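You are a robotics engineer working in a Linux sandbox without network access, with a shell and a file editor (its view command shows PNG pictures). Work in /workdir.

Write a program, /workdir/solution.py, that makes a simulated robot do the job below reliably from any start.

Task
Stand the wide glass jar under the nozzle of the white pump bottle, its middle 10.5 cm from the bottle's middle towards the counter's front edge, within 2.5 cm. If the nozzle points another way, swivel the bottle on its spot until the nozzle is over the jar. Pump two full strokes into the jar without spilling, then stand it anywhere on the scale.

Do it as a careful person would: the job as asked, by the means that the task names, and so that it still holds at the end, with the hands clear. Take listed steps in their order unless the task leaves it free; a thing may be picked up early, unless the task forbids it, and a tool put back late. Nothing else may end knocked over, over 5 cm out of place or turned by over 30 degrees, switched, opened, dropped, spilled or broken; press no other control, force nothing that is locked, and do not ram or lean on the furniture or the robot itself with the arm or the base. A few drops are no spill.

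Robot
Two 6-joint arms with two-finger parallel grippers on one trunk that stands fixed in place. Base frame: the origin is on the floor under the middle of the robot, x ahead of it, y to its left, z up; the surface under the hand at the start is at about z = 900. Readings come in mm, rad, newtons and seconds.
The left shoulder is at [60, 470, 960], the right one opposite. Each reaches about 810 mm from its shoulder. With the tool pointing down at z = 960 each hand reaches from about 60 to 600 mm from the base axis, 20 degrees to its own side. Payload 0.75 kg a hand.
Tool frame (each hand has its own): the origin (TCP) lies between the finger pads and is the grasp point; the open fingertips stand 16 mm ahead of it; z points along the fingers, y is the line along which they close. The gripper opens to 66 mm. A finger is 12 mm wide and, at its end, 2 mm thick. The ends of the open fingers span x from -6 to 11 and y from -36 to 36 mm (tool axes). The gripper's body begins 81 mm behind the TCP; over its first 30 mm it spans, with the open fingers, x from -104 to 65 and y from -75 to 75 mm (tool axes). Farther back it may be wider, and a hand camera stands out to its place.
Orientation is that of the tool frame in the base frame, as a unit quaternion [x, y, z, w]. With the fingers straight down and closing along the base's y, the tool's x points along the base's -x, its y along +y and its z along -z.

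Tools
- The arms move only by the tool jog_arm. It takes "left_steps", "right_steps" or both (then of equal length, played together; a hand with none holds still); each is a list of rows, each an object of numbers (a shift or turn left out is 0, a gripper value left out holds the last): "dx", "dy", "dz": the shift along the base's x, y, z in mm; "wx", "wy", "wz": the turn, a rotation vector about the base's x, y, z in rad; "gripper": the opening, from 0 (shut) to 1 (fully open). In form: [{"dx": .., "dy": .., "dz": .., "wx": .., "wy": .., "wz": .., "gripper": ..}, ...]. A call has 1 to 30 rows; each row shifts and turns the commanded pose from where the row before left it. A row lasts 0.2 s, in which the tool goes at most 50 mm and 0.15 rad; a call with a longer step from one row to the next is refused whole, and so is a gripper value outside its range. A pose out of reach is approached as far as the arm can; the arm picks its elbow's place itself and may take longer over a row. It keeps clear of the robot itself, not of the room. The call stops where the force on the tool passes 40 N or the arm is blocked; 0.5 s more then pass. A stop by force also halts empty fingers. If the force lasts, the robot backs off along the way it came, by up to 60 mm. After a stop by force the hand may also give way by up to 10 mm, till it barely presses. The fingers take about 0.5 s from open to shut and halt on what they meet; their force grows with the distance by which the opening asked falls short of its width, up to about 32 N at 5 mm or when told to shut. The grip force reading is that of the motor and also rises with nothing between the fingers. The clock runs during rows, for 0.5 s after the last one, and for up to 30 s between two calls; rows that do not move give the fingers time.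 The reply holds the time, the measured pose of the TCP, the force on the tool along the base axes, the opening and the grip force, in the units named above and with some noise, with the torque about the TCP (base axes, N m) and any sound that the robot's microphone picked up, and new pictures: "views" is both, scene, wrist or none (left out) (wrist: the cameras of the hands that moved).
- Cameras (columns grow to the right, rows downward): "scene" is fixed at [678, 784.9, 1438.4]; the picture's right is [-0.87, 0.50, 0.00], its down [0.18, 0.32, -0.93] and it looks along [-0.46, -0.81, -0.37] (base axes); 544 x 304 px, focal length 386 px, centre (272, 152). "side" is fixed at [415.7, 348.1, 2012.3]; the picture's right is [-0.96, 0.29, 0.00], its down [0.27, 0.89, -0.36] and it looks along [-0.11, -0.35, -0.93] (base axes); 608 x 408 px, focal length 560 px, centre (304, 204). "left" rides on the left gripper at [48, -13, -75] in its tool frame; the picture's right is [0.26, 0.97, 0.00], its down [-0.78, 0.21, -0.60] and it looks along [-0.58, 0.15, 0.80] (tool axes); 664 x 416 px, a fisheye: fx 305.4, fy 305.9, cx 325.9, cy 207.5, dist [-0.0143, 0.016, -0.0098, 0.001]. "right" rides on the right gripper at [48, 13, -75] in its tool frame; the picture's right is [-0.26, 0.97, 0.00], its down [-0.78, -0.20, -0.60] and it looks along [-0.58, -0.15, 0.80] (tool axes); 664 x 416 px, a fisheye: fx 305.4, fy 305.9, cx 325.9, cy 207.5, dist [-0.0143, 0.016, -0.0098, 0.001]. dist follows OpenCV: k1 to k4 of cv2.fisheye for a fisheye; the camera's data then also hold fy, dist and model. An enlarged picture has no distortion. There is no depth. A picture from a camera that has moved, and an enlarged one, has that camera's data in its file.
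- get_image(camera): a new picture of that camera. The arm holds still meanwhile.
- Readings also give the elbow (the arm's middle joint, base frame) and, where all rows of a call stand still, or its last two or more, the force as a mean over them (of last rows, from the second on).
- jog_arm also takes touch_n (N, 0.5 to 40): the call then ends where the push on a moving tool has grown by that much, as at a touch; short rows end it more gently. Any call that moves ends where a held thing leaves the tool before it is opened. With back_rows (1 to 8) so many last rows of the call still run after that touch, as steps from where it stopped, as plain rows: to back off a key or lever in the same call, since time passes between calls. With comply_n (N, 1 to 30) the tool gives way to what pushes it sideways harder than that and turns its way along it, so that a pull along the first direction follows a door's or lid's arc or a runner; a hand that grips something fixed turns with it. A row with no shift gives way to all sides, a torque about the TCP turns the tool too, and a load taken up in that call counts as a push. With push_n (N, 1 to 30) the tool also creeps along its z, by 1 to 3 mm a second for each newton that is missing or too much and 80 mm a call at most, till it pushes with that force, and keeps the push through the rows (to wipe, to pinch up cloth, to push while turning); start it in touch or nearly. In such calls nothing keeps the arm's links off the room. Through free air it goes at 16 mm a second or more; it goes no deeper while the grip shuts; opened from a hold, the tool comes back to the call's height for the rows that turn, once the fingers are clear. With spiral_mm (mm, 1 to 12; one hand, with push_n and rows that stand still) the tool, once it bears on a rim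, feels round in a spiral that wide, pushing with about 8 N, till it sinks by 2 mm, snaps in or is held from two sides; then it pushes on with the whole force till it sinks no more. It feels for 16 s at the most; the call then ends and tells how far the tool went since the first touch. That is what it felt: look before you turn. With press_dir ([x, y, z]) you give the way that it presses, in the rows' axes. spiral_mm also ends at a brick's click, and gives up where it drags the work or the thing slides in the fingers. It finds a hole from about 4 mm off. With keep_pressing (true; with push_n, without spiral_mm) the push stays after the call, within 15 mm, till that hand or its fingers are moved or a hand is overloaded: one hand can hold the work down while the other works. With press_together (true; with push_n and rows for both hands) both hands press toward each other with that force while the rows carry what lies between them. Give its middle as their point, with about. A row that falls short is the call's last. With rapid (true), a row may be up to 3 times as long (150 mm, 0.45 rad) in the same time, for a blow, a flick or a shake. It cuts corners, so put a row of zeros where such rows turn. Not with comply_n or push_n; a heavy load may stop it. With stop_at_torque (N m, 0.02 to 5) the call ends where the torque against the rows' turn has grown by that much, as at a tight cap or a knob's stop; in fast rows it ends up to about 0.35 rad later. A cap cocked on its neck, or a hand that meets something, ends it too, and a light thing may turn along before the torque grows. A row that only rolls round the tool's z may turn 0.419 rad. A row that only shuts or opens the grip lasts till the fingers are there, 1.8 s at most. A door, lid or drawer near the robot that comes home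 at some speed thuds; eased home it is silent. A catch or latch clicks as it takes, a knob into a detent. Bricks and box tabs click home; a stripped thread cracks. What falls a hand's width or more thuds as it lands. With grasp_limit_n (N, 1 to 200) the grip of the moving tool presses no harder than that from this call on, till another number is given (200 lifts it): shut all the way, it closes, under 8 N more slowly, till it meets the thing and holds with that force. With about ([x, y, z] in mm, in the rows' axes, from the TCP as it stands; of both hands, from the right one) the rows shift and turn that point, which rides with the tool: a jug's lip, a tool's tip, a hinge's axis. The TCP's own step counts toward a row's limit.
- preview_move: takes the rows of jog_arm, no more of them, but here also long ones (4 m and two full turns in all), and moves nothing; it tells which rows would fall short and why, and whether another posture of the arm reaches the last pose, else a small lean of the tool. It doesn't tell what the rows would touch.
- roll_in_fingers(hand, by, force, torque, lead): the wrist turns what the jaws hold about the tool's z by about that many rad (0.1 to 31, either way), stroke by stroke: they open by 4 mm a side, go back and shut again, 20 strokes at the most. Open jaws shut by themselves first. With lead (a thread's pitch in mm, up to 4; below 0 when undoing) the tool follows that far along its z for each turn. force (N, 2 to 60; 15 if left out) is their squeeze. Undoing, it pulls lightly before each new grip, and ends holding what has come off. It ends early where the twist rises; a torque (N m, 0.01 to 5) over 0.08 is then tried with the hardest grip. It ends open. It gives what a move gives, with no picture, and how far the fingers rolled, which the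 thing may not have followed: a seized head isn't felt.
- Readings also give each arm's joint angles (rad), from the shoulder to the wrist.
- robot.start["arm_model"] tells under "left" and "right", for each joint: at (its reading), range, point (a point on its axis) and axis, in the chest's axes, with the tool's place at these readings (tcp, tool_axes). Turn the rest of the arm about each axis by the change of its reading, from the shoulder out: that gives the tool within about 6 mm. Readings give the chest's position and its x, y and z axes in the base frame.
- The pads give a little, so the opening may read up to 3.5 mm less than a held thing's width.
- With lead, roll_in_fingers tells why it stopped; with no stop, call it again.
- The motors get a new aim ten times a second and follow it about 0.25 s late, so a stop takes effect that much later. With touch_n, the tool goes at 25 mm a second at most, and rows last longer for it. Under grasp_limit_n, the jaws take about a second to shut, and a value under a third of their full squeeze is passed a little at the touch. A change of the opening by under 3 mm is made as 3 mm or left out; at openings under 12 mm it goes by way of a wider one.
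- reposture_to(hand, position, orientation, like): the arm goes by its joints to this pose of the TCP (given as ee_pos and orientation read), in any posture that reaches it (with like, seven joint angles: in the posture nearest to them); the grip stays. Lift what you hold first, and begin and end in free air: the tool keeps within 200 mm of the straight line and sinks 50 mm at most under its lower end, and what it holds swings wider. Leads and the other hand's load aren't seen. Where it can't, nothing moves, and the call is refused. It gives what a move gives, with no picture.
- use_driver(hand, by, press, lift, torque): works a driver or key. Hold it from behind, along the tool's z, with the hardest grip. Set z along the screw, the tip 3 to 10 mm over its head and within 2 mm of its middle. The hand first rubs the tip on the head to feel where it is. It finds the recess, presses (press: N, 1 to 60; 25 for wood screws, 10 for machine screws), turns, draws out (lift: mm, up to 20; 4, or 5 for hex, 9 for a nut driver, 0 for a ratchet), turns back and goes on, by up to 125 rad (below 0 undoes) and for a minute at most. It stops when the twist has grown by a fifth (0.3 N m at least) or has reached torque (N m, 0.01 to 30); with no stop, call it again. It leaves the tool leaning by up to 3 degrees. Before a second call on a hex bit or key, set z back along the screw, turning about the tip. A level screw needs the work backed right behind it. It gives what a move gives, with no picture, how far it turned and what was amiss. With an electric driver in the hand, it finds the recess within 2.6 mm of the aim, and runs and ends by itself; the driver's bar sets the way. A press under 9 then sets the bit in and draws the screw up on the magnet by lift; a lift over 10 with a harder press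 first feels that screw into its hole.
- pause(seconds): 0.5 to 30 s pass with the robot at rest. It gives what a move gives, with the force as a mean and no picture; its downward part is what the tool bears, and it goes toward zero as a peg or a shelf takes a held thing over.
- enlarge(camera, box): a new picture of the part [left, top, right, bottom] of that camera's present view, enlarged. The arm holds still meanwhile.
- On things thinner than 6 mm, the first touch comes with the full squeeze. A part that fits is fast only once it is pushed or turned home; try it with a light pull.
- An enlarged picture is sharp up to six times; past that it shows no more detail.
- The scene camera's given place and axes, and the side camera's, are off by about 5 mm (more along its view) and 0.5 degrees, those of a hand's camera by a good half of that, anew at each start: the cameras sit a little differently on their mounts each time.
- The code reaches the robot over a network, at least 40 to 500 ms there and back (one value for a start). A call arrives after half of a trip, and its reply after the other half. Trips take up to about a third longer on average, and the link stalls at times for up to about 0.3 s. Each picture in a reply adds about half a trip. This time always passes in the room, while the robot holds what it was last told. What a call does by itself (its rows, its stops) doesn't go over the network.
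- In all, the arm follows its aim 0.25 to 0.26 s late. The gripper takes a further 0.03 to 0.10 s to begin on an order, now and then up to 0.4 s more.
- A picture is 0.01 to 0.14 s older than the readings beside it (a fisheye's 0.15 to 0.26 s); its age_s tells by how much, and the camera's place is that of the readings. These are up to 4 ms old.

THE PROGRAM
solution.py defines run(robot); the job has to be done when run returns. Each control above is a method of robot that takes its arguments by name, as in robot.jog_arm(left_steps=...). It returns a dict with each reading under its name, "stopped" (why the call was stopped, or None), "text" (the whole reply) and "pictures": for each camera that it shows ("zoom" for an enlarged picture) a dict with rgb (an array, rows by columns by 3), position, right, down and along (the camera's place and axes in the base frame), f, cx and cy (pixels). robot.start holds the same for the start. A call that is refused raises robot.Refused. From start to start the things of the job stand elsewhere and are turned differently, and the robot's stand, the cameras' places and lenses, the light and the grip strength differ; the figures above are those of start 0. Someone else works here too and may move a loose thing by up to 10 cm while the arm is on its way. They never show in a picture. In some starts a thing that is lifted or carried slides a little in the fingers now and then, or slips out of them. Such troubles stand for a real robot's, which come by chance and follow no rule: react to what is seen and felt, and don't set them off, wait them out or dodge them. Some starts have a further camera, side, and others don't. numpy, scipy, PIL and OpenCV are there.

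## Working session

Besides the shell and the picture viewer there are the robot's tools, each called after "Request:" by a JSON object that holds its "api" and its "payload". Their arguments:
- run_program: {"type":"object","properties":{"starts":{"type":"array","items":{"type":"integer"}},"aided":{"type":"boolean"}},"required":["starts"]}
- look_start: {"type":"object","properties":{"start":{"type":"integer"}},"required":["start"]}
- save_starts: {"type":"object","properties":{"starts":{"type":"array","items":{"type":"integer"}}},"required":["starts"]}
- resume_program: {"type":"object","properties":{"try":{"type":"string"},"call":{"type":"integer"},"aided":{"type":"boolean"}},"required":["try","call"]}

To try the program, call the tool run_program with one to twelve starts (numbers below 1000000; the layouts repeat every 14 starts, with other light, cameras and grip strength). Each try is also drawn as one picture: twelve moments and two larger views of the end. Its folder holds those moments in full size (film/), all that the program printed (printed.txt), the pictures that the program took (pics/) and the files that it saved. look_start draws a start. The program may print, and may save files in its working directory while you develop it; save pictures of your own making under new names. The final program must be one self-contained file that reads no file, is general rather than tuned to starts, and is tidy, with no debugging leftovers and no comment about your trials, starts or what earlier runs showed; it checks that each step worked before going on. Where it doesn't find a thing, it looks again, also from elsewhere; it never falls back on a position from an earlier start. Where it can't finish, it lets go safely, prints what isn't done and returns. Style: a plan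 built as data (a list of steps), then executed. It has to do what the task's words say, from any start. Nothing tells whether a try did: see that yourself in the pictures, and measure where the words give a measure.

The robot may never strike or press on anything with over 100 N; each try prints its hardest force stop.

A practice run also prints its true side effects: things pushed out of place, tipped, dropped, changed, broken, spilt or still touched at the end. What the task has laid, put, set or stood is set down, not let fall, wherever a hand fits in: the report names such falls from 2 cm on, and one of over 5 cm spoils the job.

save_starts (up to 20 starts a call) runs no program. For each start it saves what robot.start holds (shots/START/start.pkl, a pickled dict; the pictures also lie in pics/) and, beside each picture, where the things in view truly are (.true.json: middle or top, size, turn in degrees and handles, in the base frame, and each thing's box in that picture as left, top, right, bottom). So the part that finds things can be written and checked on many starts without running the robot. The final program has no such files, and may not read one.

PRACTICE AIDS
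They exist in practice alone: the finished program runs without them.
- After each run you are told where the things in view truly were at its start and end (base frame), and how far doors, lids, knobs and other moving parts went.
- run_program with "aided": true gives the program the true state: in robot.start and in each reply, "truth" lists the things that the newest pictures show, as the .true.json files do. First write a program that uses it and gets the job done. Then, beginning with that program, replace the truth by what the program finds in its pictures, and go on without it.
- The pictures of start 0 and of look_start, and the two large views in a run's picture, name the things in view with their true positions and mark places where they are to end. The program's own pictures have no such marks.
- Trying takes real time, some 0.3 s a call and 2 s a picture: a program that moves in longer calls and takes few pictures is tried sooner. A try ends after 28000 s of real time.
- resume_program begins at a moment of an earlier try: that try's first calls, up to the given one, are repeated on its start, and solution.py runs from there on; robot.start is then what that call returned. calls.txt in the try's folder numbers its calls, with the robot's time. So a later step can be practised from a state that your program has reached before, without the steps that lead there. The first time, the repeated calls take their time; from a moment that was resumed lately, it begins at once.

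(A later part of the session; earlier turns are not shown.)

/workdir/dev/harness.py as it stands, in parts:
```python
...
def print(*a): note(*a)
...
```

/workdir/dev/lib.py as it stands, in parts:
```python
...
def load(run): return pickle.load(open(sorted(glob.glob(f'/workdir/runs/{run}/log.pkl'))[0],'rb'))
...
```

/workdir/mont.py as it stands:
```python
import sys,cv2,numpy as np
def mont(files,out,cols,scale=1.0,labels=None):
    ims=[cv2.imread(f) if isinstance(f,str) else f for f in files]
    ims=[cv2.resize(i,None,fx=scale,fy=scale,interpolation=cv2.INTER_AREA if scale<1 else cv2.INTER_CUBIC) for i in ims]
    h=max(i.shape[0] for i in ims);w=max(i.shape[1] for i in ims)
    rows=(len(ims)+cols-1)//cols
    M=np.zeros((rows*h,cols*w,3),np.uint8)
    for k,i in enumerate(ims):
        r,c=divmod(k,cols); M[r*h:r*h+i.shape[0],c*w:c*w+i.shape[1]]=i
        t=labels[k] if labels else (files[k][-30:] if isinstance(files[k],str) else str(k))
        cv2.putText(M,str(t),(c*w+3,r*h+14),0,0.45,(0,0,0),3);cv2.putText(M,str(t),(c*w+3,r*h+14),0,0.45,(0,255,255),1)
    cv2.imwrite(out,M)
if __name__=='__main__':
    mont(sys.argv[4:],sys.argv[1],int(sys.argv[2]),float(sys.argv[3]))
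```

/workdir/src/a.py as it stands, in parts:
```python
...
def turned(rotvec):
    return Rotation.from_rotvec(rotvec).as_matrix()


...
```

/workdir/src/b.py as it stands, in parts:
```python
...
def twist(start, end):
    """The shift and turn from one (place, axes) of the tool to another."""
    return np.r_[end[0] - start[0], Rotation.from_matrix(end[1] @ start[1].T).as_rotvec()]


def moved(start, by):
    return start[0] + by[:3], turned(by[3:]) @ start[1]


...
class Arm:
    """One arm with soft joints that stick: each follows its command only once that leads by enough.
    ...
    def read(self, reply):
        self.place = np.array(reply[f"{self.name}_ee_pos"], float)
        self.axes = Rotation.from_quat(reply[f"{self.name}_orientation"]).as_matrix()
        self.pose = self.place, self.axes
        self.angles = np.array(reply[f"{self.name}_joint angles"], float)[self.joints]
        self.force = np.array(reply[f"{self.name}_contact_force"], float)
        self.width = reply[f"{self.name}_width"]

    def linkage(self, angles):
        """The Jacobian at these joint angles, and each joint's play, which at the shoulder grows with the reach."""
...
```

View /workdir/runs/014_start28/film.png

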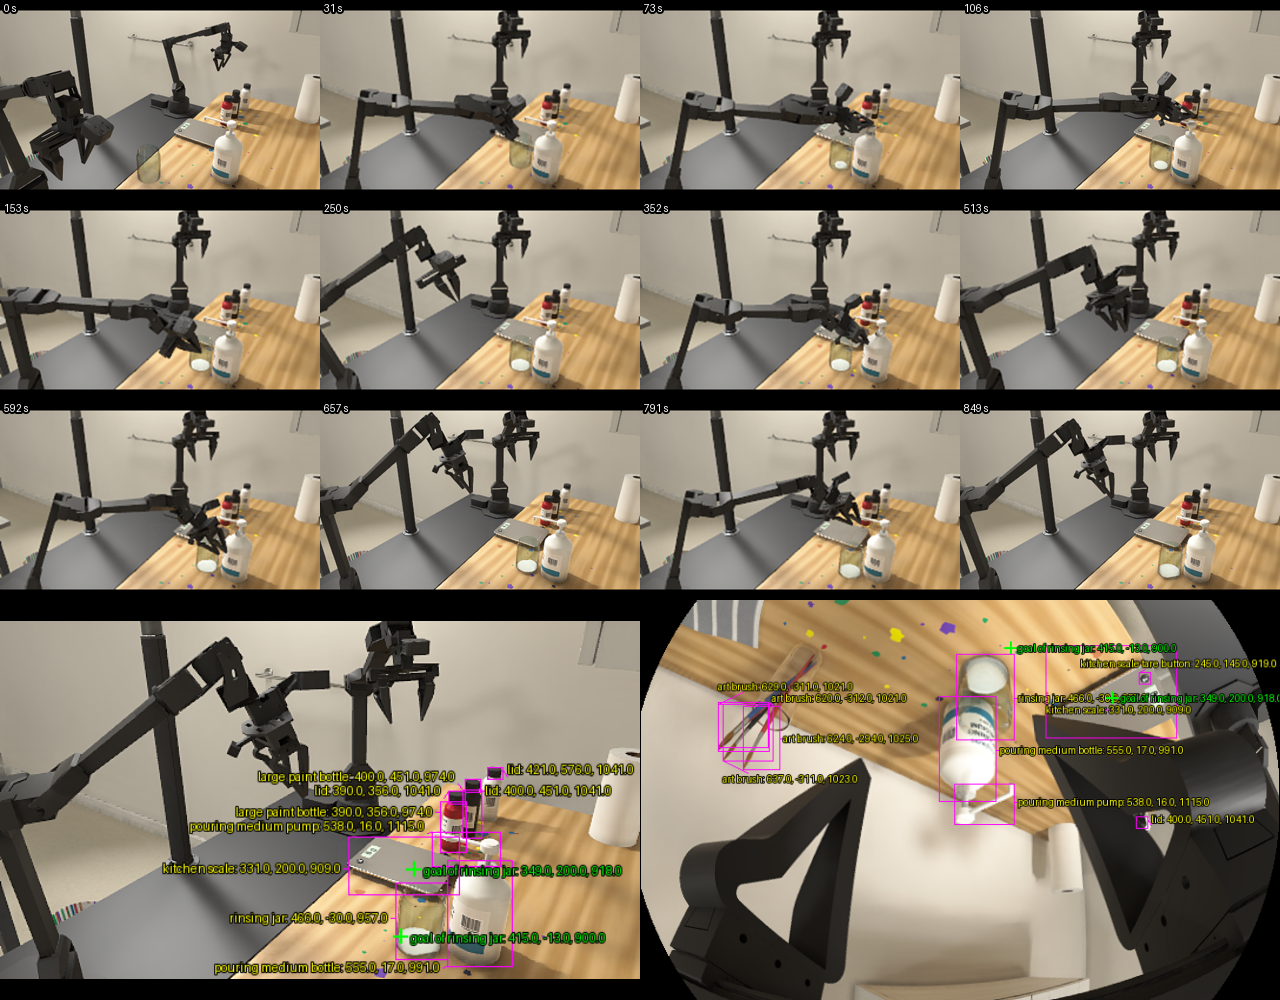

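```bash
cd /workdir && cat > dev/calls.py <<'EOF'
from lib import *
run,h,i0,i1=sys.argv[1],sys.argv[2],int(sys.argv[3]),int(sys.argv[4])
L=load(run); T={}
for i,(tag,k,r) in enumerate(L):
    for t in r.get('truth') or []: T[t['name']]=t
    if not(i0<=i<=i1) or 'jog' not in tag: continue
    rows=k.get(h+'_steps')
    if not rows: continue
    s=np.array([sum(x.get(n,0) for x in rows) for n in('dx','dy','dz','wx','wy','wz')])
    J=T['rinsing jar']
    print(i,tag.split(':')[0],len(rows),'cmd',s[:3],np.degrees(s[3:]),'pos',np.array(r[h+'_ee_pos']),'F',np.array(r[h+'_contact_force']),'q',np.degrees(np.array(r[h+'_joint angles'])[[0,1,3,4,5,6]]),'w',r[h+'_width'],'P',T['pouring medium pump']['now'],'J',np.array(J['centre'],int),J.get('tilt'),'STOP' if r['stopped'] else '')
EOF
python3 dev/calls.py 014_start28 right 34 125
```

```text
34  4 cmd [0 0 0] [0. 0. 0.] pos [ 279.9 -217.9 1265.6] F [-4.4 -4.1 -9. ] q [ 49.3  -8.8  61.6  -0.7 102.7   0.8] w 7.4 P -0.0 J [420 -12 957] 0 
35  13 cmd [ 130.4   97.6 -137. ] [ 34.  -31.7  -3.3] pos [ 409.  -121.5 1130.1] F [ 1.  -0.2  6.1] q [ 44.7  -8.8 112.3   6.    5.7  -5.7] w 7.4 P -0.0 J [420 -12 957] 0 
37  10 cmd [71.6 47.8 28.5] [ 0.9 -1.7 -0.3] pos [ 482.   -73.8 1149.3] F [-14.  -10.3  -6.6] q [ 42.4   6.2  91.8  13.5  10.2 -14.1] w 7.4 P -0.0 J [420 -12 957] 0 
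39  8 cmd [34.5 49.9  2.4] [-0.1  0.2  0.4] pos [ 517.2  -25.9 1151.1] F [-14.  -14.   -8.1] q [43.9 17.6 75.3  2.6 14.9 -2.7] w 7.4 P -0.0 J [420 -12 957] 0 
41  2 cmd [ 2.6  3.7 -1.8] [-0.2  0.1  0.5] pos [ 520.1  -21.2 1148.1] F [-15.7 -15.   -7.1] q [44.  18.9 73.9  4.1 15.3 -4.4] w 7.4 P -0.0 J [420 -12 957] 0 
45 stroke 3 cmd [  0.   0. -10.] [0. 0. 0.] pos [ 520.5  -20.4 1143.7] F [3.4 2.8 7.4] q [44.  19.  74.9  4.6 13.8 -4.9] w 7.4 P -0.0 J [420 -12 957] 0 
46 stroke 3 cmd [  0.6   0.6 -10. ] [-0.2  0.2 -0. ] pos [ 520.6  -20.7 1134.6] F [2.8 1.2 7.7] q [44.  19.1 76.5  4.9 12.  -5.3] w 7.4 P -0.0 J [420 -12 957] 0 
47 stroke 3 cmd [  0.3   0.3 -10. ] [-0.1  0.1  0. ] pos [ 519.8  -18.6 1131.1] F [2.1 2.5 9. ] q [44.  19.4 76.8  8.4 11.4 -8.9] w 7.8 P 2.1 J [420 -12 957] 0 
48 stroke 3 cmd [  0.4   0.4 -10. ] [-0.1  0.1 -0. ] pos [ 519.6  -18.5 1127.9] F [ 1.9  2.2 10.5] q [ 44.   19.4  77.9  10.    9.7 -10.6] w 7.8 P 4.9 J [420 -12 957] 0 
49 stroke 3 cmd [  0.3   0.3 -10. ] [-0.1  0.1  0. ] pos [ 519.9  -18.9 1124.8] F [ 4.   3.6 15.3] q [44.  19.4 78.9  9.5  7.9 -9.8] w 7.8 P 7.7 J [420 -12 957] 0 
50 stroke 3 cmd [  0.5   0.5 -10. ] [-0.2  0.2  0. ] pos [ 520.3  -18.5 1122.9] F [-0.8 -0.6 13. ] q [ 44.1  19.4  79.5  10.3   6.9 -11. ] w 7.8 P 9.6 J [420 -12 957] 0 
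51 stroke 3 cmd [  0.   0. -10.] [0. 0. 0.] pos [ 520.   -18.7 1119.5] F [ 9.1  5.4 18.7] q [ 44.1  19.4  80.5  14.2   5.1 -14.9] w 7.8 P 12.6 J [420 -12 957] 0 
52 stroke 3 cmd [  0.9   0.9 -10. ] [-0.4  0.4 -0. ] pos [ 519.8  -18.5 1117.7] F [-0.2 -1.8 17.8] q [ 44.1  19.5  81.1  19.1   4.  -20. ] w 8.2 P 14.4 J [420 -12 957] 0 
53 stroke 3 cmd [  0.   0. -10.] [0. 0. 0.] pos [ 519.6  -17.7 1116.2] F [ 4.6 -2.9 20.8] q [ 44.2  19.6  81.8  25.3   2.6 -26.2] w 8.2 P 16.1 J [420 -12 957] 0 
54 stroke 3 cmd [  0.1   0.1 -10. ] [-0.1  0.1 -0. ] pos [ 519.   -17.  1114.3] F [ 5.6 -4.4 20.7] q [ 44.4  19.6  82.5  33.7   1.3 -34.6] w 8.2 P 18.5 J [420 -12 957] 0 
55 stroke 3 cmd [  0.1   0.1 -10. ] [-0.  0.  0.] pos [ 518.2  -16.4 1113.2] F [ 0.5 -3.9 19.9] q [ 44.6  19.7  82.8  46.8   0.4 -47.7] w 8.2 P 20.0 J [420 -12 957] 0 
56 stroke 3 cmd [  0.   0. -10.] [0. 0. 0.] pos [ 517.2  -16.  1113.3] F [ 2.2 -0.4 19.2] q [ 44.9  19.6  83.1  60.2  -0.3 -61.8] w 8.2 P 20.0 J [420 -12 957] 0 
57 stroke 16 cmd [ -3.2  -3.2 120. ] [ 1.3 -1.3 -0. ] pos [ 516.8  -15.8 1114.2] F [ 0.2  1.7 17.5] q [ 44.8  19.5  83.1  68.    0.1 -69.8] w 8.2 P 20.0 J [420 -12 957] 0 
58 stroke 10 cmd [-3.8  5.7  5. ] [ 0.3 -0.3  0. ] pos [ 516.4  -16.1 1114.6] F [ 3.5  4.6 14.9] q [ 44.8  19.4  83.1  77.1   0.3 -78.5] w 8.2 P 20.0 J [420 -12 957] 0 
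59 stroke 11 cmd [  2.4 -19.6 -55.9] [-10.5  11.3  -3.8] pos [ 515.1  -18.8 1127.2] F [-2.4 -0.3  4.3] q [ 44.8  18.3  83.1  75.7  -0.1 -76.5] w 8.2 P 7.7 J [420 -12 957] 0 STOP
60  8 cmd [-81.5 -86.8  61.7] [ 1.1 -1.9 -0.6] pos [ 439.4 -100.1 1173.5] F [11.1 10.6 -3. ] q [ 44.2  -4.  104.4  70.3   0.2 -71.5] w 7.4 P -0.0 J [420 -12 957] 0 
61 survey 12 cmd [-151.4 -116.7   75.5] [-40.3  39.7   3. ] pos [ 283.7 -224.6 1262.9] F [ -7.1  -9.7 -18.5] q [ 47.9  -9.4  62.7  -0.4 102.6  -0.5] w 7.4 P -0.0 J [420 -12 957] 0 
62 survey 4 cmd [0 0 0] [0. 0. 0.] pos [ 282.3 -224.6 1263.8] F [ -6.4  -9.5 -17.4] q [ 48.2  -9.2  62.1  -0.6 103.3  -0.5] w 65.5 P -0.0 J [420 -12 957] 0 
67  4 cmd [0 0 0] [0. 0. 0.] pos [ 282.1 -224.1 1264.4] F [ -3.3  -5.8 -10.3] q [ 48.2  -9.1  61.8  -0.5 103.4  -0.4] w 7.0 P -0.0 J [420 -12 957] 0 
68  14 cmd [ 128.4   99.9 -133.5] [ 34.3 -32.6  -3.1] pos [ 408.5 -122.8 1133.3] F [1.  0.3 7.1] q [ 45.   -9.2 112.3  -2.3   5.6   1.9] w 7.0 P -0.0 J [420 -12 957] 0 
70  10 cmd [73.3 46.6 26.1] [ 0.9 -1.3  0. ] pos [ 480.6  -76.3 1148.7] F [-12.4  -9.   -4.1] q [ 42.3   5.7  92.4  13.6  10.2 -15.1] w 7.0 P -0.0 J [420 -12 957] 0 
72  8 cmd [35.3 50.7  2.9] [ 0.6  0.6 -0.1] pos [ 520.   -28.4 1152. ] F [-13.  -14.8  -7.1] q [43.6 17.7 75.1  2.5 15.2 -2.5] w 7.0 P -0.0 J [420 -12 957] 0 
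74  2 cmd [-0.9  5.2 -2. ] [-0.2 -0.   0.7] pos [ 519.3  -22.5 1149.7] F [-14.8 -13.2  -7.5] q [43.9 18.5 74.2  4.  15.4 -4.3] w 7.0 P -0.0 J [420 -12 957] 0 
78 stroke 3 cmd [  0.   0. -10.] [0. 0. 0.] pos [ 519.8  -20.9 1145.8] F [2.8 1.9 7.1] q [44.  18.8 74.8  4.5 14.1 -4.8] w 7.0 P -0.0 J [420 -12 957] 0 
79 stroke 3 cmd [  0.4   0.4 -10. ] [-0.1  0.1 -0. ] pos [ 519.5  -20.4 1136.9] F [2.5 3.5 7.5] q [44.  18.9 76.3  5.6 12.4 -6. ] w 7.0 P -0.0 J [420 -12 957] 0 
80 stroke 3 cmd [  0.5   0.5 -10. ] [-0.2  0.2 -0. ] pos [ 519.2  -20.1 1131.9] F [ 0.6 -0.2  6.1] q [44.1 19.  77.3  5.5 11.1 -5.8] w 7.4 P 1.5 J [420 -12 957] 0 
81 stroke 3 cmd [  0.   0. -10.] [-0.  0. -0.] pos [ 518.6  -20.1 1127.6] F [ 4.3  3.9 11.2] q [44.1 19.  78.5  6.4  9.4 -6.9] w 7.4 P 5.1 J [420 -12 957] 0 
82 stroke 3 cmd [  0.6   0.6 -10. ] [-0.2  0.2  0. ] pos [ 518.9  -19.8 1125.6] F [ 2.7  1.5 14.2] q [44.1 19.  79.4  7.9  7.6 -8.4] w 7.4 P 7.0 J [420 -12 957] 0 
83 stroke 3 cmd [  0.3   0.3 -10. ] [-0.1  0.1  0. ] pos [ 518.7  -20.  1122.8] F [ 4.8  2.4 16.1] q [ 44.1  19.   80.3  10.6   6.1 -11.1] w 7.4 P 9.5 J [420 -12 957] 0 
84 stroke 3 cmd [  0.5   0.5 -10. ] [-0.2  0.2 -0. ] pos [ 518.8  -19.9 1120.8] F [ 4.4  0.4 19.1] q [ 44.1  19.1  81.   12.4   5.  -13.2] w 7.4 P 11.5 J [420 -12 957] 0 
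85 stroke 3 cmd [  0.3   0.3 -10. ] [-0.1  0.1 -0. ] pos [ 518.9  -20.3 1118.5] F [-0.3 -2.8 18.3] q [ 44.2  19.1  81.8  12.9   3.4 -13.5] w 7.4 P 13.5 J [420 -12 957] 0 
86 stroke 3 cmd [  0.   0. -10.] [0. 0. 0.] pos [ 518.7  -19.8 1115.9] F [ 6.2  0.1 21.8] q [ 44.3  19.2  82.6  17.5   1.9 -18.4] w 7.4 P 15.9 J [420 -12 957] 0 
87 stroke 3 cmd [  0.3   0.3 -10. ] [-0.2  0.2  0. ] pos [ 518.2  -18.8 1114.7] F [ 2.8 -6.3 22.5] q [ 44.5  19.3  83.1  24.7   0.5 -25.5] w 7.4 P 17.7 J [420 -12 957] 0 
88 stroke 3 cmd [  0.   0. -10.] [0. 0. 0.] pos [ 517.3  -17.8 1112.9] F [ 6.2 -5.1 23.4] q [ 44.8  19.4  83.6  31.6  -0.6 -32.5] w 7.4 P 20.0 J [420 -12 957] 0 
89 stroke 3 cmd [  0.   0. -10.] [-0.  0.  0.] pos [ 517.   -17.4 1113. ] F [ 6.1 -6.4 26.4] q [ 45.   19.4  83.8  34.9  -1.4 -35.8] w 7.4 P 20.0 J [420 -12 957] 0 
90 stroke 3 cmd [  0.   0. -10.] [0. 0. 0.] pos [ 518.7  -20.5 1111.2] F [-3.9 -2.6 35.6] q [44.3 19.4 85.5 -4.9 -4.7  4.8] w 7.8 P 20.0 J [420 -12 957] 0 
91 stroke 17 cmd [ -3.1  -3.1 130. ] [ 1.3 -1.3  0. ] pos [ 517.   -19.5 1109. ] F [-12.5 -13.4  18.2] q [ 44.3  19.3  84.9 -23.4  -2.7  22.8] w 7.8 P 20.0 J [420 -12 957] 0 
92 stroke 12 cmd [-9.9 -2.7 26. ] [ 1.4 -1.3  0.2] pos [ 517.3  -19.7 1109.1] F [-11.8 -12.2  18.7] q [ 44.2  19.3  84.9 -23.9  -2.6  23.1] w 7.8 P 20.0 J [420 -12 957] 0 
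93 stroke 30 cmd [ -8.1   8.  -15.5] [-52.8 -55.1  15.6] pos [ 506.2  -10.5 1115.9] F [ 1.1  0.  34.5] q [  48.6   19.7   88.1   33.6  -16.1 -107.5] w 2.3 P 20.0 J [420 -12 957] 0 
94 stroke 30 cmd [-9.1  4.   6.7] [-49.8 -47.3  13.8] pos [ 501.5   -8.6 1133.8] F [-1.2 -1.   5.6] q [  49.    19.    88.2   28.2  -18.8 -111.7] w 0.8 P 8.3 J [420 -12 957] 0 STOP
95  8 cmd [-83.7 -84.6  62.5] [ 1.5 -1.9  0. ] pos [ 424.1  -87.6 1182.9] F [11.5 12.4  0.5] q [  50.3   -3.4  109.2   33.   -19.4 -117.8] w 2.0 P -0.0 J [420 -12 957] 0 
96 survey 18 cmd [-135.9 -128.7   67. ] [ 18.4  92.1 -39.4] pos [ 395.8 -115.5 1200.6] F [ 2.2  0.2 -9.3] q [  56.   -10.5  105.3  106.8  -24.7 -174. ] w 2.0 P -0.0 J [420 -12 957] 0 
97 survey 30 cmd [ 77.  -17.8 -80.7] [ 57.7  47.7 -21.8] pos [ 466.6 -141.1 1135.4] F [-11.2 -10.2  -4.6] q [  43.7   -2.5  102.   137.6  -18.6 -128.6] w 2.0 P -0.0 J [420 -12 957] 0 
98 survey 30 cmd [ 54.3 -24.  -63.8] [ 49.3  46.2 -20.4] pos [ 503.  -147.5 1093.6] F [-12.7  -8.1  -3.2] q [  36.5    3.7   99.8  174.7  -14.  -128.4] w 2.0 P -0.0 J [420 -12 957] 0 
99 survey 30 cmd [-49.8 -44.5   5.1] [  5.   38.3 -14.7] pos [ 493.9 -157.3 1080.1] F [ 1.5 -0.4 -9.3] q [  36.5    3.6   97.9  175.3  -24.  -121.8] w 2.0 P -0.0 J [420 -12 957] 0 
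100 survey 24 cmd [-47.9 -43.5  23.1] [  5.4  29.6 -12.4] pos [ 479.8 -164.8 1087.2] F [ 3.3  3.7 -7.2] q [  37.     2.    95.8  175.5  -32.8 -115.5] w 2.0 P -0.0 J [420 -12 957] 0 
101 survey 30 cmd [-110.9  -34.1  104.5] [-22.7  -6.1  31.2] pos [ 463.5 -167.5 1116.4] F [ 2.1  1.  -9.4] q [  37.9   -1.8   95.4  175.4  -35.7 -119.4] w 2.0 P -0.0 J [420 -12 957] 0 
102 survey 27 cmd [-89.9 -23.   65.8] [-22.6  -1.4  28.7] pos [ 451.3 -168.7 1127.6] F [ 3.5  2.6 -7.4] q [  38.7   -3.4   94.7  175.6  -39.  -122.8] w 2.0 P -0.0 J [420 -12 957] 0 
103 survey 4 cmd [0 0 0] [0. 0. 0.] pos [ 450.1 -168.2 1128.8] F [ 0.7  0.8 -9.2] q [  38.9   -3.6   94.6  175.7  -39.3 -123. ] w 65.9 P -0.0 J [420 -12 957] 0 
108  4 cmd [0 0 0] [0. 0. 0.] pos [ 450.3 -168.7 1131.6] F [ 6.8  4.4 -0.6] q [  38.9   -3.7   94.4  175.4  -39.3 -122.9] w 7.8 P -0.0 J [420 -12 957] 0 
109  23 cmd [  62.6   30.5 -206.1] [-67.2 -49.6  31.9] pos [ 507.3 -142.9  952.5] F [-13.3 -14.   19.9] q [ 46.   26.8 115.9  35.4 -55.1 -55. ] w 7.8 P -0.0 J [420 -12 957] 0 
110  30 cmd [ 16.2 -73.7 236.3] [  7.9 -44.3 -15.4] pos [ 532.2 -212.1 1158.8] F [13.5 10.3 -6.3] q [ 39.5  22.6 104.3  30.6 -84.5 -67.4] w 7.8 P -0.0 J [420 -12 957] 0 
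111  24 cmd [-71.7  13.2 145.7] [15.9 20.3 16.1] pos [ 461.5 -192.4 1302.8] F [ 0.5  0.8 -8.3] q [ 50.9  -4.2  98.4  62.6 -50.5 -85.6] w 7.8 P -0.0 J [420 -12 957] 0 
112  30 cmd [  -7.7   18.8 -120.7] [-1.1 26.8 21.4] pos [ 449.2 -176.4 1190.2] F [ 9.7 12.8  1.1] q [ 44.4 -11.3 110.7  85.6 -18.3 -93.9] w 7.8 P -0.0 J [420 -12 957] 0 
113  15 cmd [-12.4  30.8 -76.5] [-1.6 15.5 13.1] pos [ 432.4 -152.8 1133.5] F [-1.7  1.9  4.4] q [  41.    -9.7  112.8  167.4   -5.9 -170.9] w 7.8 P -0.0 J [420 -12 957] 0 
115  12 cmd [48.8 87.9 45.5] [3.3 1.7 4.4] pos [ 439.2 -142.4 1138.5] F [-10.3  -8.8  -5.2] q [  41.3   -7.7  109.3  171.8   -7.9 -174.9] w 7.8 P -0.0 J [420 -12 957] 0 
116  14 cmd [52.9 61.3 34.3] [3.3 1.2 2.1] pos [ 467.  -121.4 1152.9] F [-11.4 -10.4  -6.5] q [  40.9   -1.8  100.5  175.2  -10.  -175.2] w 7.8 P -0.0 J [420 -12 957] 0 
117  16 cmd [28.3 37.  19.9] [13.5 10.6 -2.8] pos [ 488.8 -102.3 1165.3] F [-11.3 -11.2  -6.4] q [  41.     3.3   91.6  175.5  -14.  -157.9] w 7.8 P -0.0 J [420 -12 957] 0 
119  20 cmd [54.5 57.9  5.9] [ 1.4 -1.3  0. ] pos [ 544.5  -44.3 1168.1] F [-14.9 -14.3  -6.9] q [  41.8   19.    70.4  175.   -17.8 -156.9] w 7.8 P -0.0 J [420 -12 957] 0 
120  23 cmd [-14.4  16.6   3.2] [ 0.1 -0.1  1.9] pos [ 530.2  -26.9 1171.7] F [-15.4 -14.8  -8.4] q [  43.8   19.2   69.6  174.7  -18.2 -156.5] w 7.8 P -0.0 J [420 -12 957] 0 
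121  22 cmd [ 2.9 -3.4 -0. ] [-0.2  0.2 -0.4] pos [ 531.9  -27.5 1174.5] F [-6.5 -6.  -1.7] q [  43.7   19.5   68.4  174.6  -19.4 -156.4] w 7.8 P -0.0 J [420 -12 957] 0 
123  11 cmd [-78.6 -93.3  50.3] [13.9 10.7 -8.3] pos [ 459.7 -114.2 1214.6] F [11.8 12.9  4.7] q [  43.5   -2.7   90.5  165.9  -20.2 -129. ] w 7.8 P -0.0 J [420 -12 957] 0 
124 survey 15 cmd [-166.  -105.8   36.7] [-40.3  25.2  25.2] pos [ 422.7 -143.9 1232.3] F [ 1.9  3.3 -8.1] q [  43.1   -8.5   87.8  175.5  -37.4 -128.6] w 7.8 P -0.0 J [420 -12 957] 0 
125 survey 30 cmd [ 58.1 -10.7 -93.7] [ 13.9  31.1 -39.5] pos [ 480.6 -154.9 1140.9] F [14.7 13.7  6.3] q [ 44.9   8.8  74.1 154.9 -60.2 -68.9] w 7.8 P -0.0 J [420 -12 957] 0 
```

```bash
cd /workdir && python3 - <<'EOF'
import sys; sys.path.insert(0,'/workdir/dev')
from lib import *
L=load('014_start28')
for i in (55,56,57,58,91,96,98):
    r=L[i][2]; print(i,[k for k in r if k not in('text','truth','pictures')] if i==55 else '', r['text'][:500].split('time')[0],r['time'],'\n')
print(L[57][2]['text'][:1500])
EOF
for s in 29 30 31 32 33; do echo == $s; grep -v "survey\|Next" runs/014_start$s/notes.txt | cut -c1-250; grep survey runs/014_start$s/notes.txt | cut -c1-110; done
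```

```text
55 ['stopped', 'time', 'left_ee_pos', 'left_orientation', 'left_contact_force', 'left_ft_torque', 'left_width', 'left_finger_force', 'left_joint angles', 'left_elbow', 'right_ee_pos', 'right_orientation', 'right_contact_force', 'right_ft_torque', 'right_width', 'right_finger_force', 'right_joint angles', 'right_elbow', "right joints allow a turn about the tool's z of", 'chest position', 'chest axes']  76.8 

56   78.1 

57   79.2 

58   80.8 

91   125.2 

96   138.5 

98   149.1 

time: 79.2
left_ee_pos: [258.8, 217.5, 1265.1]
left_orientation: [0.427, 0.877, -0.096, 0.201]
left_contact_force: [0.2, 0.9, -0.5]
left_ft_torque: [-0.01, 0.01, 0.02]
left_width: 65.9
left_finger_force: 0.0
left_joint angles: [0.906, -0.215, 0.0, 1.147, -0.005, 1.763, 0.0]
left_elbow: [56.1, 475.0, 1266.0]
right_ee_pos: [516.8, -15.8, 1114.2]
right_orientation: [-0.309, 0.717, 0.23, 0.581]
right_contact_force: [0.2, 1.7, 17.5]
right_ft_torque: [0.17, -0.97, -0.29]
right_width: 8.2
right_finger_force: 2.9
right_joint angles: [0.782, 0.34, 0.0, 1.45, 1.187, 0.002, -1.218]
right_elbow: [170.8, -360.2, 1222.9]
right hand out of reach, approached as far as the arm can: row 2 (row 2: the arm can't take that pose from this posture; short by 4.0 mm and 0.0 rad)
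right joints allow a turn about the tool's z of: [5.934, -1.92]
chest position: [-0.2, 0.4, 959.8]
chest axes: [[1.0, 0.0, 0.0005], [0.0, 1.0, -0.0004], [-0.0005, 0.0004, 1.0]]
== 29
    fit#10 jar 0.55 err [  3.6  -1.1 -10.4] lean [0.9 2.1] moved [  0.2  -3.  -10.4]
    fit#12 jar 0.41 err [ 2.8 -3.1 -4.9] lean [0.5 0.9] moved [-0.8 -2.   5.5]
    fit#14 jar 0.43 err [ 4.7 -5.3 -3.7] lean [0.7 1.5] moved [ 1.9 -2.2  1.3]
    took right 1 45 w 5.0 [ 304. -152.  901.] 0 hand-jar [-26.3  13.4 113.3]
That did not work: the right arm stopped in row 7 (right hand): the held thing left the tool; the commanded pose is now the measured one.
    fit#31 jar 0.53 err [ 2.1 -3.1 -9.9] lean [-0.5  1.6] moved [-2.4 -4.4 -9.9]
    fit#33 jar 0.47 err [ 3.7 -3.7 -5.2] lean [0.1 1.2] moved [ 1.6 -0.6  4.7]
    fit#35 jar 0.44 err [ 5.6 -5.  -3.1] lean [-0.2  1.9] moved [ 1.9 -1.3  2.2]
    took right 1 45 w 4.5 [ 302. -108.  902.] 2 hand-jar [-28.3  12.2 111.3]
    down 0/2 -1/4 -1/5 -1/6 z [12.3 12.  11.2] [405.  30. 901.] 1 w 2.5
    fit#55 pump head 0.61 err [-4.   3.2  4.7] lean [-1.3  2.1] moved [-7.6  0.6  4.7]
    fit#57 pump head 0.57 err [-4.3 -0.2  6. ] lean [-0.3  1.6] moved [-0.3 -3.4  1.3]
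    fit#59 pump head 0.58 err [ 1.6 -3.7  3.5] lean [0.  0.9] moved [ 5.9 -3.6 -2.5]
    stroke 21.9: -10.6/-0.0/6 -0.6/0.0/8 3.6/3.4/10 8.7/8.0/12 11.9/11.0/15 15.0/14.0/17 17.6/16.0/15 20.5/19.0/20 21.8/20.0/25 21.9/20.0/27 -6.3/-0.0/12 -19.4/-0.0/6 bottle [519.  25.]
    stroke 21.5: -8.3/-0.0/14 -7.1/-0.0/2 -0.2/0.5/10 3.0/3.3/9 6.1/6.4/11 10.7/10.6/15 13.5/13.4/11 18.3/17.9/21 19.8/19.3/19 20.9/20.0/24 21.3/20.0/24 21.5/20.0/31 -11.0/-0.0/8 -11.8/-0.0/16 bottle [519.  25.]
    fit#107 jar 0.42 err [ 1.  -0.7  3.5] lean [-1.4 -0.5] moved [-3.4 -3.3  3.5]
    fit#109 jar 0.46 err [-1.5 -1.8  3.7] lean [-0.9  0.9] moved [-2.5 -1.1  0.2]
    fit#112 jar 0.44 err [-1.7 -0.4  4.1] lean [-0.4  0.7] moved [-0.2  1.4  0.4]
    took left -1 45 w 4.2 [403.  25. 901.] 1 hand-jar [-32.  -15.3 124.3]
    down 10/3 27/3 29/2 31/3 29/3 z [ 5.   1.6 -0.4 -1.2  0.2] [364. 212. 919.] 1 w 4.2
The job is done.
  survey#7 jar [ 310. -151.  900.] tilt 0 bottle [519.  25.] J-B true [-209. -176.] seen [-209.1 -176.6] J-pan
  survey#28 jar [ 305. -106.  900.] tilt 0 bottle [519.  25.] J-B true [-214. -131.] seen [-212.9 -132.1] J-pa
  survey#52 jar [405.  29. 900.] tilt 0 bottle [519.  25.] J-B true [-114.    4.] seen [-113.7    2.7] J-pan t
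  survey#104 jar [405.  29. 900.] tilt 0 bottle [519.  25.] J-B true [-114.    4.] seen [-112.9    3.9] J-pan 
  survey#134 jar [364. 212. 918.] tilt 0 bottle [519.  25.] J-B true [-155.  187.] seen [-153.4  188.3] J-pan 
== 30
    fit#10 jar 0.48 err [ -0.5  -4.2 -13.4] lean [-0.7  3.7] moved [ -4.1  -2.8 -13.4]
    fit#12 jar 0.38 err [ 2.4 -3.9 -6.7] lean [-0.6  0.8] moved [2.9 0.4 6.7]
    fit#14 jar 0.40 err [ 5.5 -6.9 -6.8] lean [0.8 1.4] moved [ 3.1 -3.  -0.1]
    took right 1 45 w 5.3 [ 326. -163.  903.] 3 hand-jar [-25.9  17.3 107.6]
    down 5/5 7/5 11/6 8/7 8/7 8/7 7/7 z [5.9 5.5 5.6] [426.  29. 905.] 7 w 4.3
    fit#37 pump head 0.58 err [-2.9  0.1 -0.5] lean [ 1.9 -0.6] moved [-7.1  1.  -0.5]
    fit#39 pump head 0.60 err [-0.4  0.2  2. ] lean [ 2.6 -0.9] moved [2.5 0.2 2.5]
    fit#41 pump head 0.56 err [ 5.  -1.6  1. ] lean [ 2.5 -2. ] moved [ 5.4 -1.9 -1. ]
    stroke 22.3: -9.0/-0.0/9 -0.2/-0.0/8 4.5/4.2/13 6.6/6.0/7 8.9/7.9/16 13.2/11.8/21 13.9/12.4/19 15.8/14.1/23 18.1/16.5/24 20.4/18.7/27 22.1/20.0/31 22.1/20.0/33 22.3/20.0/37 -4.8/-0.0/14 -20.5/-0.0/8 bottle [528.  24.]
    stroke 21.8: -8.9/-0.0/6 -3.7/-0.0/13 -2.0/-0.0/7 3.0/3.3/13 5.7/5.7/12 7.8/7.7/16 10.9/10.6/19 12.7/12.4/16 16.3/15.3/25 18.3/17.1/18 20.0/18.8/29 21.4/20.0/30 21.7/20.0/31 21.8/20.0/35 -11.6/-0.0/14 -12.6/-0.0/15 bottle [528.  24.]
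    fit#94 jar 0.51 err [ 0.6 -5.6  2.7] lean [ 1.3 -2.7] moved [-3.9 -7.1  2.7]
    fit#96 jar 0.41 err [ 3.7 -2.9  1.1] lean [ 1.1 -2.7] moved [ 3.1  2.7 -1.7]
    fit#100 jar 0.43 err [ 1.2 -2.3  3.3] lean [ 1.4 -2.1] moved [-2.5  0.6  2.2]
    took left -1 45 w 4.7 [424.  35. 901.] 0 hand-jar [-25.6 -20.8 114.8]
    down 7/3 33/3 36/3 34/3 39/4 33/3 z [3.7 2.8 3.2] [346. 198. 921.] 3 w 4.3
The job is done.
  survey#7 jar [ 331. -161.  900.] tilt 0 bottle [528.  24.] J-B true [-197. -185.] seen [-198.1 -185. ] J-pan
  survey#34 jar [427.  34. 900.] tilt 0 bottle [528.  24.] J-B true [-101.   10.] seen [-101.    12.4] J-pan t
  survey#91 jar [427.  34. 900.] tilt 0 bottle [528.  24.] J-B true [-101.   10.] seen [-100.    12.7] J-pan t
  survey#120 jar [345. 196. 918.] tilt 0 bottle [528.  24.] J-B true [-183.  172.] seen [-183.   174.9] J-pan 
== 31
    fit#10 jar 0.54 err [ 6.4  5.4 -2.8] lean [-1.3 -1.3] moved [ 6.   4.4 -2.8]
    fit#12 jar 0.42 err [ 4.5  1.4 -2.2] lean [-0.1 -2.7] moved [-1.9 -4.   0.6]
    fit#14 jar 0.41 err [ 7.2  2.4 -1.4] lean [ 0.  -1.7] moved [2.7 1.  0.9]
    took right 1 45 w 5.9 [ 323. -153.  901.] 1 hand-jar [-27.   21.2 113.3]
    down 7/3 13/4 12/5 9/6 9/7 8/7 z [5.3 4.9 4.7] [441.  18. 904.] 6 w 4.3
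    fit#36 jar 0.51 err [ 0.1 -1.9 -5.8] lean [ 2.4 -1. ] moved [-0.9 -5.2 -5.8]
    fit#38 jar 0.45 err [-1.8 -2.1 -3.2] lean [ 1.7 -1.5] moved [-1.9 -0.2  2.6]
    fit#40 jar 0.42 err [-2.2 -2.7 -3. ] lean [ 1.3 -0.5] moved [-0.4 -0.6  0.2]
    took left -1 45 w 4.3 [441.  28. 901.] 1 hand-jar [-32.  -23.7 111.4]
    down 11/2 13/3 z [ 1.9  0.2 -0.1 -0.5] [426.  13. 901.] 0 w 4.3
    fit#59 pump head 0.66 err [-6.8 -3.9 -3.6] lean [-0.   0.7] moved [-9.2 -7.7 -3.6]
    fit#61 pump head 0.61 err [-3.5 -7.1 -2.3] lean [ 0.9 -0.3] moved [ 3.3 -3.2  1.3]
    fit#63 pump head 0.63 err [-2.3 -7.9 -3.3] lean [ 1.  -0.6] moved [ 1.2 -0.9 -1. ]
    stroke 20.7: -13.3/-0.0/9 -5.5/-0.0/7 1.9/2.7/12 5.0/5.9/14 7.9/8.7/11 10.8/11.0/14 14.2/14.2/22 15.5/15.4/20 17.5/17.4/17 20.4/20.0/24 20.7/20.0/27 20.7/20.0/29 -12.0/-0.0/17 -16.4/-0.0/16 bottle [537.  13.]
    stroke 19.9: -11.8/-0.0/11 -6.8/-0.0/13 -3.7/-0.0/9 1.8/3.3/12 4.7/6.1/10 6.8/7.9/14 10.2/11.0/17 12.7/13.3/19 15.6/16.2/19 18.5/18.9/25 19.5/20.0/22 19.9/20.0/29 -12.2/-0.0/6 -12.4/-0.0/15 bottle [537.  13.]
    fit#115 jar 0.52 err [ 0.8 -1.1 -5.5] lean [ 1.8 -1.1] moved [-1.7 -3.  -5.5]
    fit#117 jar 0.46 err [-1.7 -1.6 -3.8] lean [ 1.2 -0.3] moved [-2.5 -0.6  1.7]
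    fit#119 jar 0.41 err [-1.9 -2.  -3.9] lean [ 0.6 -0.3] moved [-0.2 -0.4 -0.1]
    took left -1 45 w 4.6 [424.  16. 901.] 1 hand-jar [-32.9 -23.2 111.3]
    down 11/1 32/2 36/3 36/2 34/3 z [3.6 2.3 2.1 2.1] [365. 204. 920.] 3 w 4.0
The job is done.
  survey#7 jar [ 326. -150.  900.] tilt 0 bottle [537.  13.] J-B true [-211. -163.] seen [-212.3 -166.3] J-pan
  survey#33 jar [444.  24. 900.] tilt 0 bottle [537.  13.] J-B true [-93.  11.] seen [-94.2  10.3] J-pan true 
  survey#56 jar [426.  13. 900.] tilt 0 bottle [537.  13.] J-B true [-111.    0.] seen [-111.6   -0.9] J-pan t
  survey#112 jar [426.  13. 900.] tilt 0 bottle [537.  13.] J-B true [-111.    0.] seen [-110.6   -2.1] J-pan 
  survey#139 jar [365. 205. 918.] tilt 0 bottle [537.  13.] J-B true [-172.  192.] seen [-173.6  192.8] J-pan 
== 32
    fit#10 jar 0.58 err [6.3 7.1 8.3] lean [ 0.4 -3.4] moved [10.8 15.7  8.3]
    fit#12 jar 0.49 err [2.9 4.1 3.6] lean [ 1.2 -3.6] moved [-3.4 -3.  -4.6]
    fit#14 jar 0.42 err [ 4.8 -0.6  4.4] lean [ 1.6 -3.5] moved [ 1.8 -4.7  0.8]
    took right 1 45 w 5.9 [ 322. -120.  901.] 1 hand-jar [-28.2  18.5 118.1]
    down 9/2 13/2 12/3 11/2 11/2 z [4.1 3.4 4. ] [447.  35. 902.] 2 w 5.9
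    fit#38 pump head 0.57 err [-0.9  3.4  6. ] lean [-1.8  2.6] moved [3.4 8.1 6. ]
    fit#40 pump head 0.62 err [-1.9  1.2  5.1] lean [-1.7  1.7] moved [-1.  -2.2 -0.9]
    fit#42 pump head 0.54 err [ 0.1 -2.7  3.8] lean [-2.6  2.8] moved [ 2.  -3.9 -1.4]
    stroke 20.9: -13.1/-0.0/9 -5.7/-0.0/8 1.9/2.3/13 4.5/4.8/11 8.4/8.4/16 11.0/10.7/16 13.7/13.4/15 18.7/18.2/23 19.9/19.4/21 20.8/20.0/29 20.9/20.0/29 -12.7/-0.0/20 -18.0/-0.0/17 bottle [552.  35.]
    stroke 20.7: -6.3/-0.0/13 -3.9/-0.0/16 -2.1/-0.0/9 1.6/2.9/12 4.9/5.8/14 7.4/8.1/16 12.2/12.6/10 14.5/14.8/22 15.8/16.1/20 18.8/18.7/19 20.3/20.0/29 20.6/20.0/32 20.7/20.0/30 -6.4/-0.0/12 -10.3/-0.0/6 bottle [552.  35.]
    fit#94 jar 0.47 err [ 7.  -6.5 -0.1] lean [-2.4  1.8] moved [11.1  0.1 -0.1]
    fit#96 jar 0.43 err [ 0.4 -2.7  1.8] lean [-1.7  1.3] moved [-6.6  3.8  1.9]
    fit#99 jar 0.37 err [ 1.3 -3.1  2.2] lean [-1.3  1.5] moved [ 0.9 -0.3  0.3]
    took left -1 45 w 4.4 [445.  37. 901.] 1 hand-jar [-29.3 -18.6 121.2]
    down 10/1 30/2 36/2 31/2 35/1 36/2 34/1 z [ 4.5  0.9 -0.2  0. ] [384. 246. 919.] 2 w 4.2
The job is done.
  survey#7 jar [ 325. -120.  900.] tilt 0 bottle [552.  35.] J-B true [-227. -155.] seen [-227.2 -159.1] J-pan
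  survey#35 jar [447.  38. 900.] tilt 0 bottle [552.  35.] J-B true [-105.    3.] seen [-105.2    1.8] J-pan t
  survey#91 jar [447.  38. 900.] tilt 0 bottle [552.  35.] J-B true [-105.    3.] seen [-104.5    1.8] J-pan t
  survey#121 jar [384. 248. 918.] tilt 0 bottle [552.  35.] J-B true [-168.  213.] seen [-167.  213.] J-pan tr
== 33
    fit#10 jar 0.53 err [ 5.1  7.1 10.7] lean [ 4.4 -0.9] moved [ 5.7  2.9 10.7]
    fit#12 jar 0.42 err [1.5 3.9 5.8] lean [ 5.  -0.5] moved [-3.6 -3.1 -4.9]
    fit#14 jar 0.40 err [7.2 2.6 5.6] lean [ 3. -1.] moved [ 5.7 -1.4 -0.2]
    took right 1 45 w 6.3 [ 291. -168.  902.] 2 hand-jar [-29.1  17.3 121.2]
    down 5/4 11/3 10/2 10/3 9/2 z [4.7 3.3 1.6 0.6 1. ] [422.  25. 901.] 0 w 5.7
    fit#38 pump head 0.61 err [-1.9 -2.7 -9.2] lean [ 2.6 -0.6] moved [-3.9 -8.1 -9.2]
    fit#40 pump head 0.59 err [ 0.6 -0.6 -6.4] lean [ 3.9 -1.5] moved [2.5 2.  2.8]
    fit#42 pump head 0.55 err [ 4.1 -1.2 -5.9] lean [ 4.3 -1.1] moved [ 3.5 -0.5  0.5]
    stroke 20.9: -14.7/-0.0/9 -3.5/-0.0/9 1.1/1.6/7 5.5/5.4/16 7.7/7.6/10 10.3/10.1/21 12.0/11.6/15 14.0/13.4/23 15.9/15.2/24 17.8/17.1/27 20.4/19.1/29 20.9/20.0/33 20.8/20.0/36 -5.1/-0.0/15 -19.5/-0.0/10 bottle [522.  19.]
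    stroke 21.1: -13.4/-0.0/18 -11.4/-0.0/3 -4.9/-0.0/11 -0.8/0.4/10 2.2/2.9/12 5.6/6.1/15 7.8/8.3/17 9.7/10.2/19 12.0/12.3/21 14.7/14.8/24 16.5/16.5/27 18.2/18.2/29 20.6/20.0/32 20.8/20.0/34 21.1/20.0/35 -11.1/-0.0/10 -13.4/-0.0/10 bottle [522.  19.
    fit#94 jar 0.49 err [ 4.  -8.  -8.4] lean [ 1.5 -1.4] moved [  1.4 -12.4  -8.4]
    fit#96 jar 0.40 err [ 2.  -0.5 -2.3] lean [ 2.5 -2. ] moved [-1.9  7.5  6.2]
    fit#98 jar 0.42 err [ 1.2 -2.7 -1.3] lean [ 3.4 -1.9] moved [-0.8 -2.2  0.9]
    took left -1 45 w 5.7 [418.  28. 901.] 1 hand-jar [-27.3 -21.2 111.4]
    down 6/4 31/4 32/4 34/4 30/4 35/4 29/4 z [4.9 3.8 3.6] [347. 201. 920.] 3 w 5.0
The job is done.
  survey#7 jar [ 293. -170.  900.] tilt 0 bottle [522.  19.] J-B true [-229. -189.] seen [-231.6 -190.6] J-pan
  survey#35 jar [421.  25. 900.] tilt 0 bottle [522.  19.] J-B true [-101.    6.] seen [-101.4    5.9] J-pan t
  survey#91 jar [421.  25. 900.] tilt 0 bottle [522.  19.] J-B true [-101.    6.] seen [-100.3    5.4] J-pan t
  survey#119 jar [347. 198. 918.] tilt 0 bottle [522.  19.] J-B true [-175.  179.] seen [-176.4  180.1] J-pan 
```

```bash
cd /workdir && cat > dev/t18.py <<'EOF'
from lib import *
def fk(arm,angles):
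    m=arm.model; j=arm.joints
    pts,ax=np.vstack([m['point'][j],m['tcp']]),m['axis'][j]; Rm=m['tool_axes'].T.copy()
    for i,ch in enumerate(angles-m['at'][j]):
        t=turned(ch*ax[i]); pts[i:],ax[i:]=pts[i]+(pts[i:]-pts[i])@t.T,ax[i:]@t.T; Rm=t@Rm
    return pts[-1]+[0,0,960],Rm
def ik(arm,pose,q):
    for _ in range(60):
        J,_=arm.linkage(q); e=twist(fk(arm,q),pose); W=np.r_[1,1,1,200,200,200]
        q=q+np.linalg.lstsq(np.vstack([J*W[:,None],3*np.eye(6)]),np.r_[e*W,np.zeros(6)],rcond=None)[0]
    return q
if __name__=='__main__':
  for run in sys.argv[1].split(','):
    L=load(run); S=L[0][2]
    class F: start=S
    arms={n:Arm(F,n,s) for n,s in(('left',1),('right',-1))}; rec=[]
    for i,(tag,k,r) in enumerate(L):
        for h,a in arms.items():
            for row in k.get(h+'_steps') or []:
                a.aim=moved(a.aim,np.array([row.get(n,0) for n in('dx','dy','dz','wx','wy','wz')],float))
            if k.get(h+'_steps'):
                a.read(r)
                if r['stopped']: a.aim=a.pose
                if tag.startswith('stroke') and len(k[h+'_steps'])<=3:
                    qc=ik(a,a.aim,a.angles); J,_=a.linkage(a.angles); tau=-J.T@np.r_[a.force/1000,r[h+'_ft_torque']]
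                    rec.append(np.r_[np.degrees(qc-a.angles),tau,np.degrees(a.angles[[1,2,4]]),np.degrees(qc[4])])
    rec=np.array(rec); print(run); print(rec[:13][:,[1,2,4,7,8,10,12,13,14,15]].round(2))
    print([np.polyfit(np.radians(rec[:,j]),rec[:,6+j],1).round(1) for j in(1,2,4)])
EOF
python3 dev/t18.py 013_start14,013_start23,014_start33,014_start32
```

```text
013_start14
[[-0.1 -0.1  0.2  3.8  3.4  1.1 19.1 74.2 14.4 14.6]
 [-0.  -0.3  0.6  3.2  3.   1.  19.3 75.8 12.5 13.1]
 [ 0.2 -0.1  0.5  4.4  4.   1.4 19.4 76.9 11.1 11.7]
 [ 0.6 -0.2  1.3  5.5  5.1  1.9 19.4 78.1  9.  10.3]
 [ 1.1  0.1  1.   7.8  6.7  2.6 19.4 78.8  8.1  9.1]
 [ 1.5  0.3  1.2  9.2  8.5  3.3 19.5 79.7  6.6  7.8]
 [ 2.2  0.3  1.6 11.2  9.2  3.5 19.5 80.4  5.3  6.9]
 [ 2.6  0.6  1.1 12.4 10.   3.8 19.6 81.   4.4  5.5]
 [ 3.1  0.9  1.4 15.  10.9  4.1 19.7 81.7  2.8  4.2]
 [ 3.6  1.1  1.6 17.2 12.3  4.7 19.7 82.6  1.   2.6]
 [ 4.2  1.2  1.8 18.8 13.8  5.4 19.7 83.5 -0.9  0.9]
 [ 4.8  1.5  2.1 21.7 15.8  6.2 19.8 84.2 -2.8 -0.7]
 [-1.5 -0.2  0.5  0.1  3.6  1.6 18.5 75.1 14.8 15.2]]
[array([208.5,   3.6]), array([418.4,   4.6]), array([153.5,   0.3])]
013_start23
[[-0.1 -0.2  0.2  4.2  3.7  1.4 28.7 59.1 19.9 20.1]
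 [ 0.1 -0.8  0.9  3.4  3.1  1.1 28.7 61.1 17.9 18.8]
 [ 0.2 -0.2  0.6  4.6  3.9  1.4 28.8 61.9 16.8 17.4]
 [ 0.5 -0.2  1.1  6.9  6.7  2.7 28.8 63.2 14.9 16. ]
 [ 1.1 -0.1  1.   7.8  6.7  2.6 28.8 63.6 14.4 15.4]
 [ 1.2  0.4  1.1  8.1  6.   2.4 29.1 64.1 13.3 14.4]
 [ 1.5  0.6  1.4 10.3 10.2  4.2 29.1 65.4 11.3 12.7]
 [ 2.3  0.3  1.7 12.2  9.1  3.6 29.1 65.6 11.  12.7]
 [ 2.6  1.1  1.3 14.3 11.5  4.5 29.2 66.1  9.9 11.2]
 [ 3.2  1.   1.8 17.4 14.4  5.7 29.2 66.8  8.6 10.3]
 [ 3.5  1.   2.1 16.8 10.6  4.3 29.2 67.   8.1 10.1]
 [-2.4 -0.9  0.  -5.3 -3.9 -1.8 29.3 57.1 21.9 21.9]
 [-2.1 -0.9  0.8 -0.1  4.8  2.7 28.  60.1 20.1 20.9]]
[array([206.2,   4. ]), array([351.6,   6.3]), array([166.4,  -0.6])]
014_start33
[[-0.1  0.1  0.1  3.3  3.5  1.3 19.1 74.3 13.4 13.5]
 [-0.1 -0.5  0.9  4.   3.8  1.3 19.4 76.1 11.4 12.3]
 [ 0.2  0.   0.5  4.3  3.3  1.3 19.6 76.7 10.5 11. ]
 [ 0.4  0.3  0.8  6.   6.9  2.7 19.6 77.9  8.5  9.2]
 [ 1.   0.1  1.1  6.3  4.2  1.6 19.7 78.5  7.6  8.7]
 [ 1.4  0.4  1.5  9.4  9.6  3.8 19.7 79.6  5.5  7. ]
 [ 2.   0.4  1.8 10.7  7.6  3.3 19.8 80.   4.8  6.6]
 [ 2.5  0.9  1.1 13.4 11.4  4.4 19.8 80.7  3.7  4.9]
 [ 3.1  0.8  1.9 15.1 11.8  4.5 19.8 81.5  2.   3.9]
 [ 3.7  1.2  1.6 17.1 12.7  4.8 19.9 82.1  0.8  2.5]
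 [ 4.2  1.4  1.6 18.6 13.3  5.2 20.  82.9 -0.8  0.8]
 [ 4.7  1.7  2.  21.1 15.8  6.1 20.1 83.6 -2.8 -0.8]
 [ 5.   1.8  2.1 22.7 16.7  6.4 20.1 84.  -3.7 -1.6]]
[array([209.6,   3.6]), array([365.2,   5.8]), array([176.8,  -0.4])]
014_start32
[[-0.2 -0.1  0.1  2.5  3.2  1.2 21.1 69.4 17.1 17.2]
 [-0.1 -0.2  0.6  3.6  3.4  1.2 21.3 70.5 15.6 16.1]
 [ 0.1 -0.   0.4  5.   5.2  2.  21.5 71.6 14.4 14.8]
 [ 0.5  0.1  0.6  5.7  5.1  1.9 21.5 72.4 13.2 13.8]
 [ 0.9  0.2  0.9  7.1  6.9  2.7 21.5 73.4 11.6 12.5]
 [ 1.3  0.4  1.   9.4  7.7  2.8 21.7 73.9 10.7 11.7]
 [ 1.7  0.8  1.2 10.4  7.4  3.  21.7 74.7  9.1 10.3]
 [ 2.   0.9  1.2 12.1 10.8  4.1 21.8 76.   7.4  8.6]
 [ 2.7  0.9  1.6 13.8 10.2  4.2 21.8 76.5  6.3  7.9]
 [ 3.1  1.4  1.3 16.4 13.9  5.3 21.8 77.2  4.9  6.3]
 [ 3.8  1.4  2.2 18.3 14.5  5.8 21.8 77.8  3.3  5.5]
 [-0.7 -0.9 -0.1 -2.4 -4.9 -2.5 21.5 67.6 19.  19. ]
 [-2.   0.1  0.2 -1.6  1.5  1.3 21.  70.1 17.7 17.9]]
[array([216.7,   4.2]), array([385.7,   3.3]), array([163.7,   0.5])]
```

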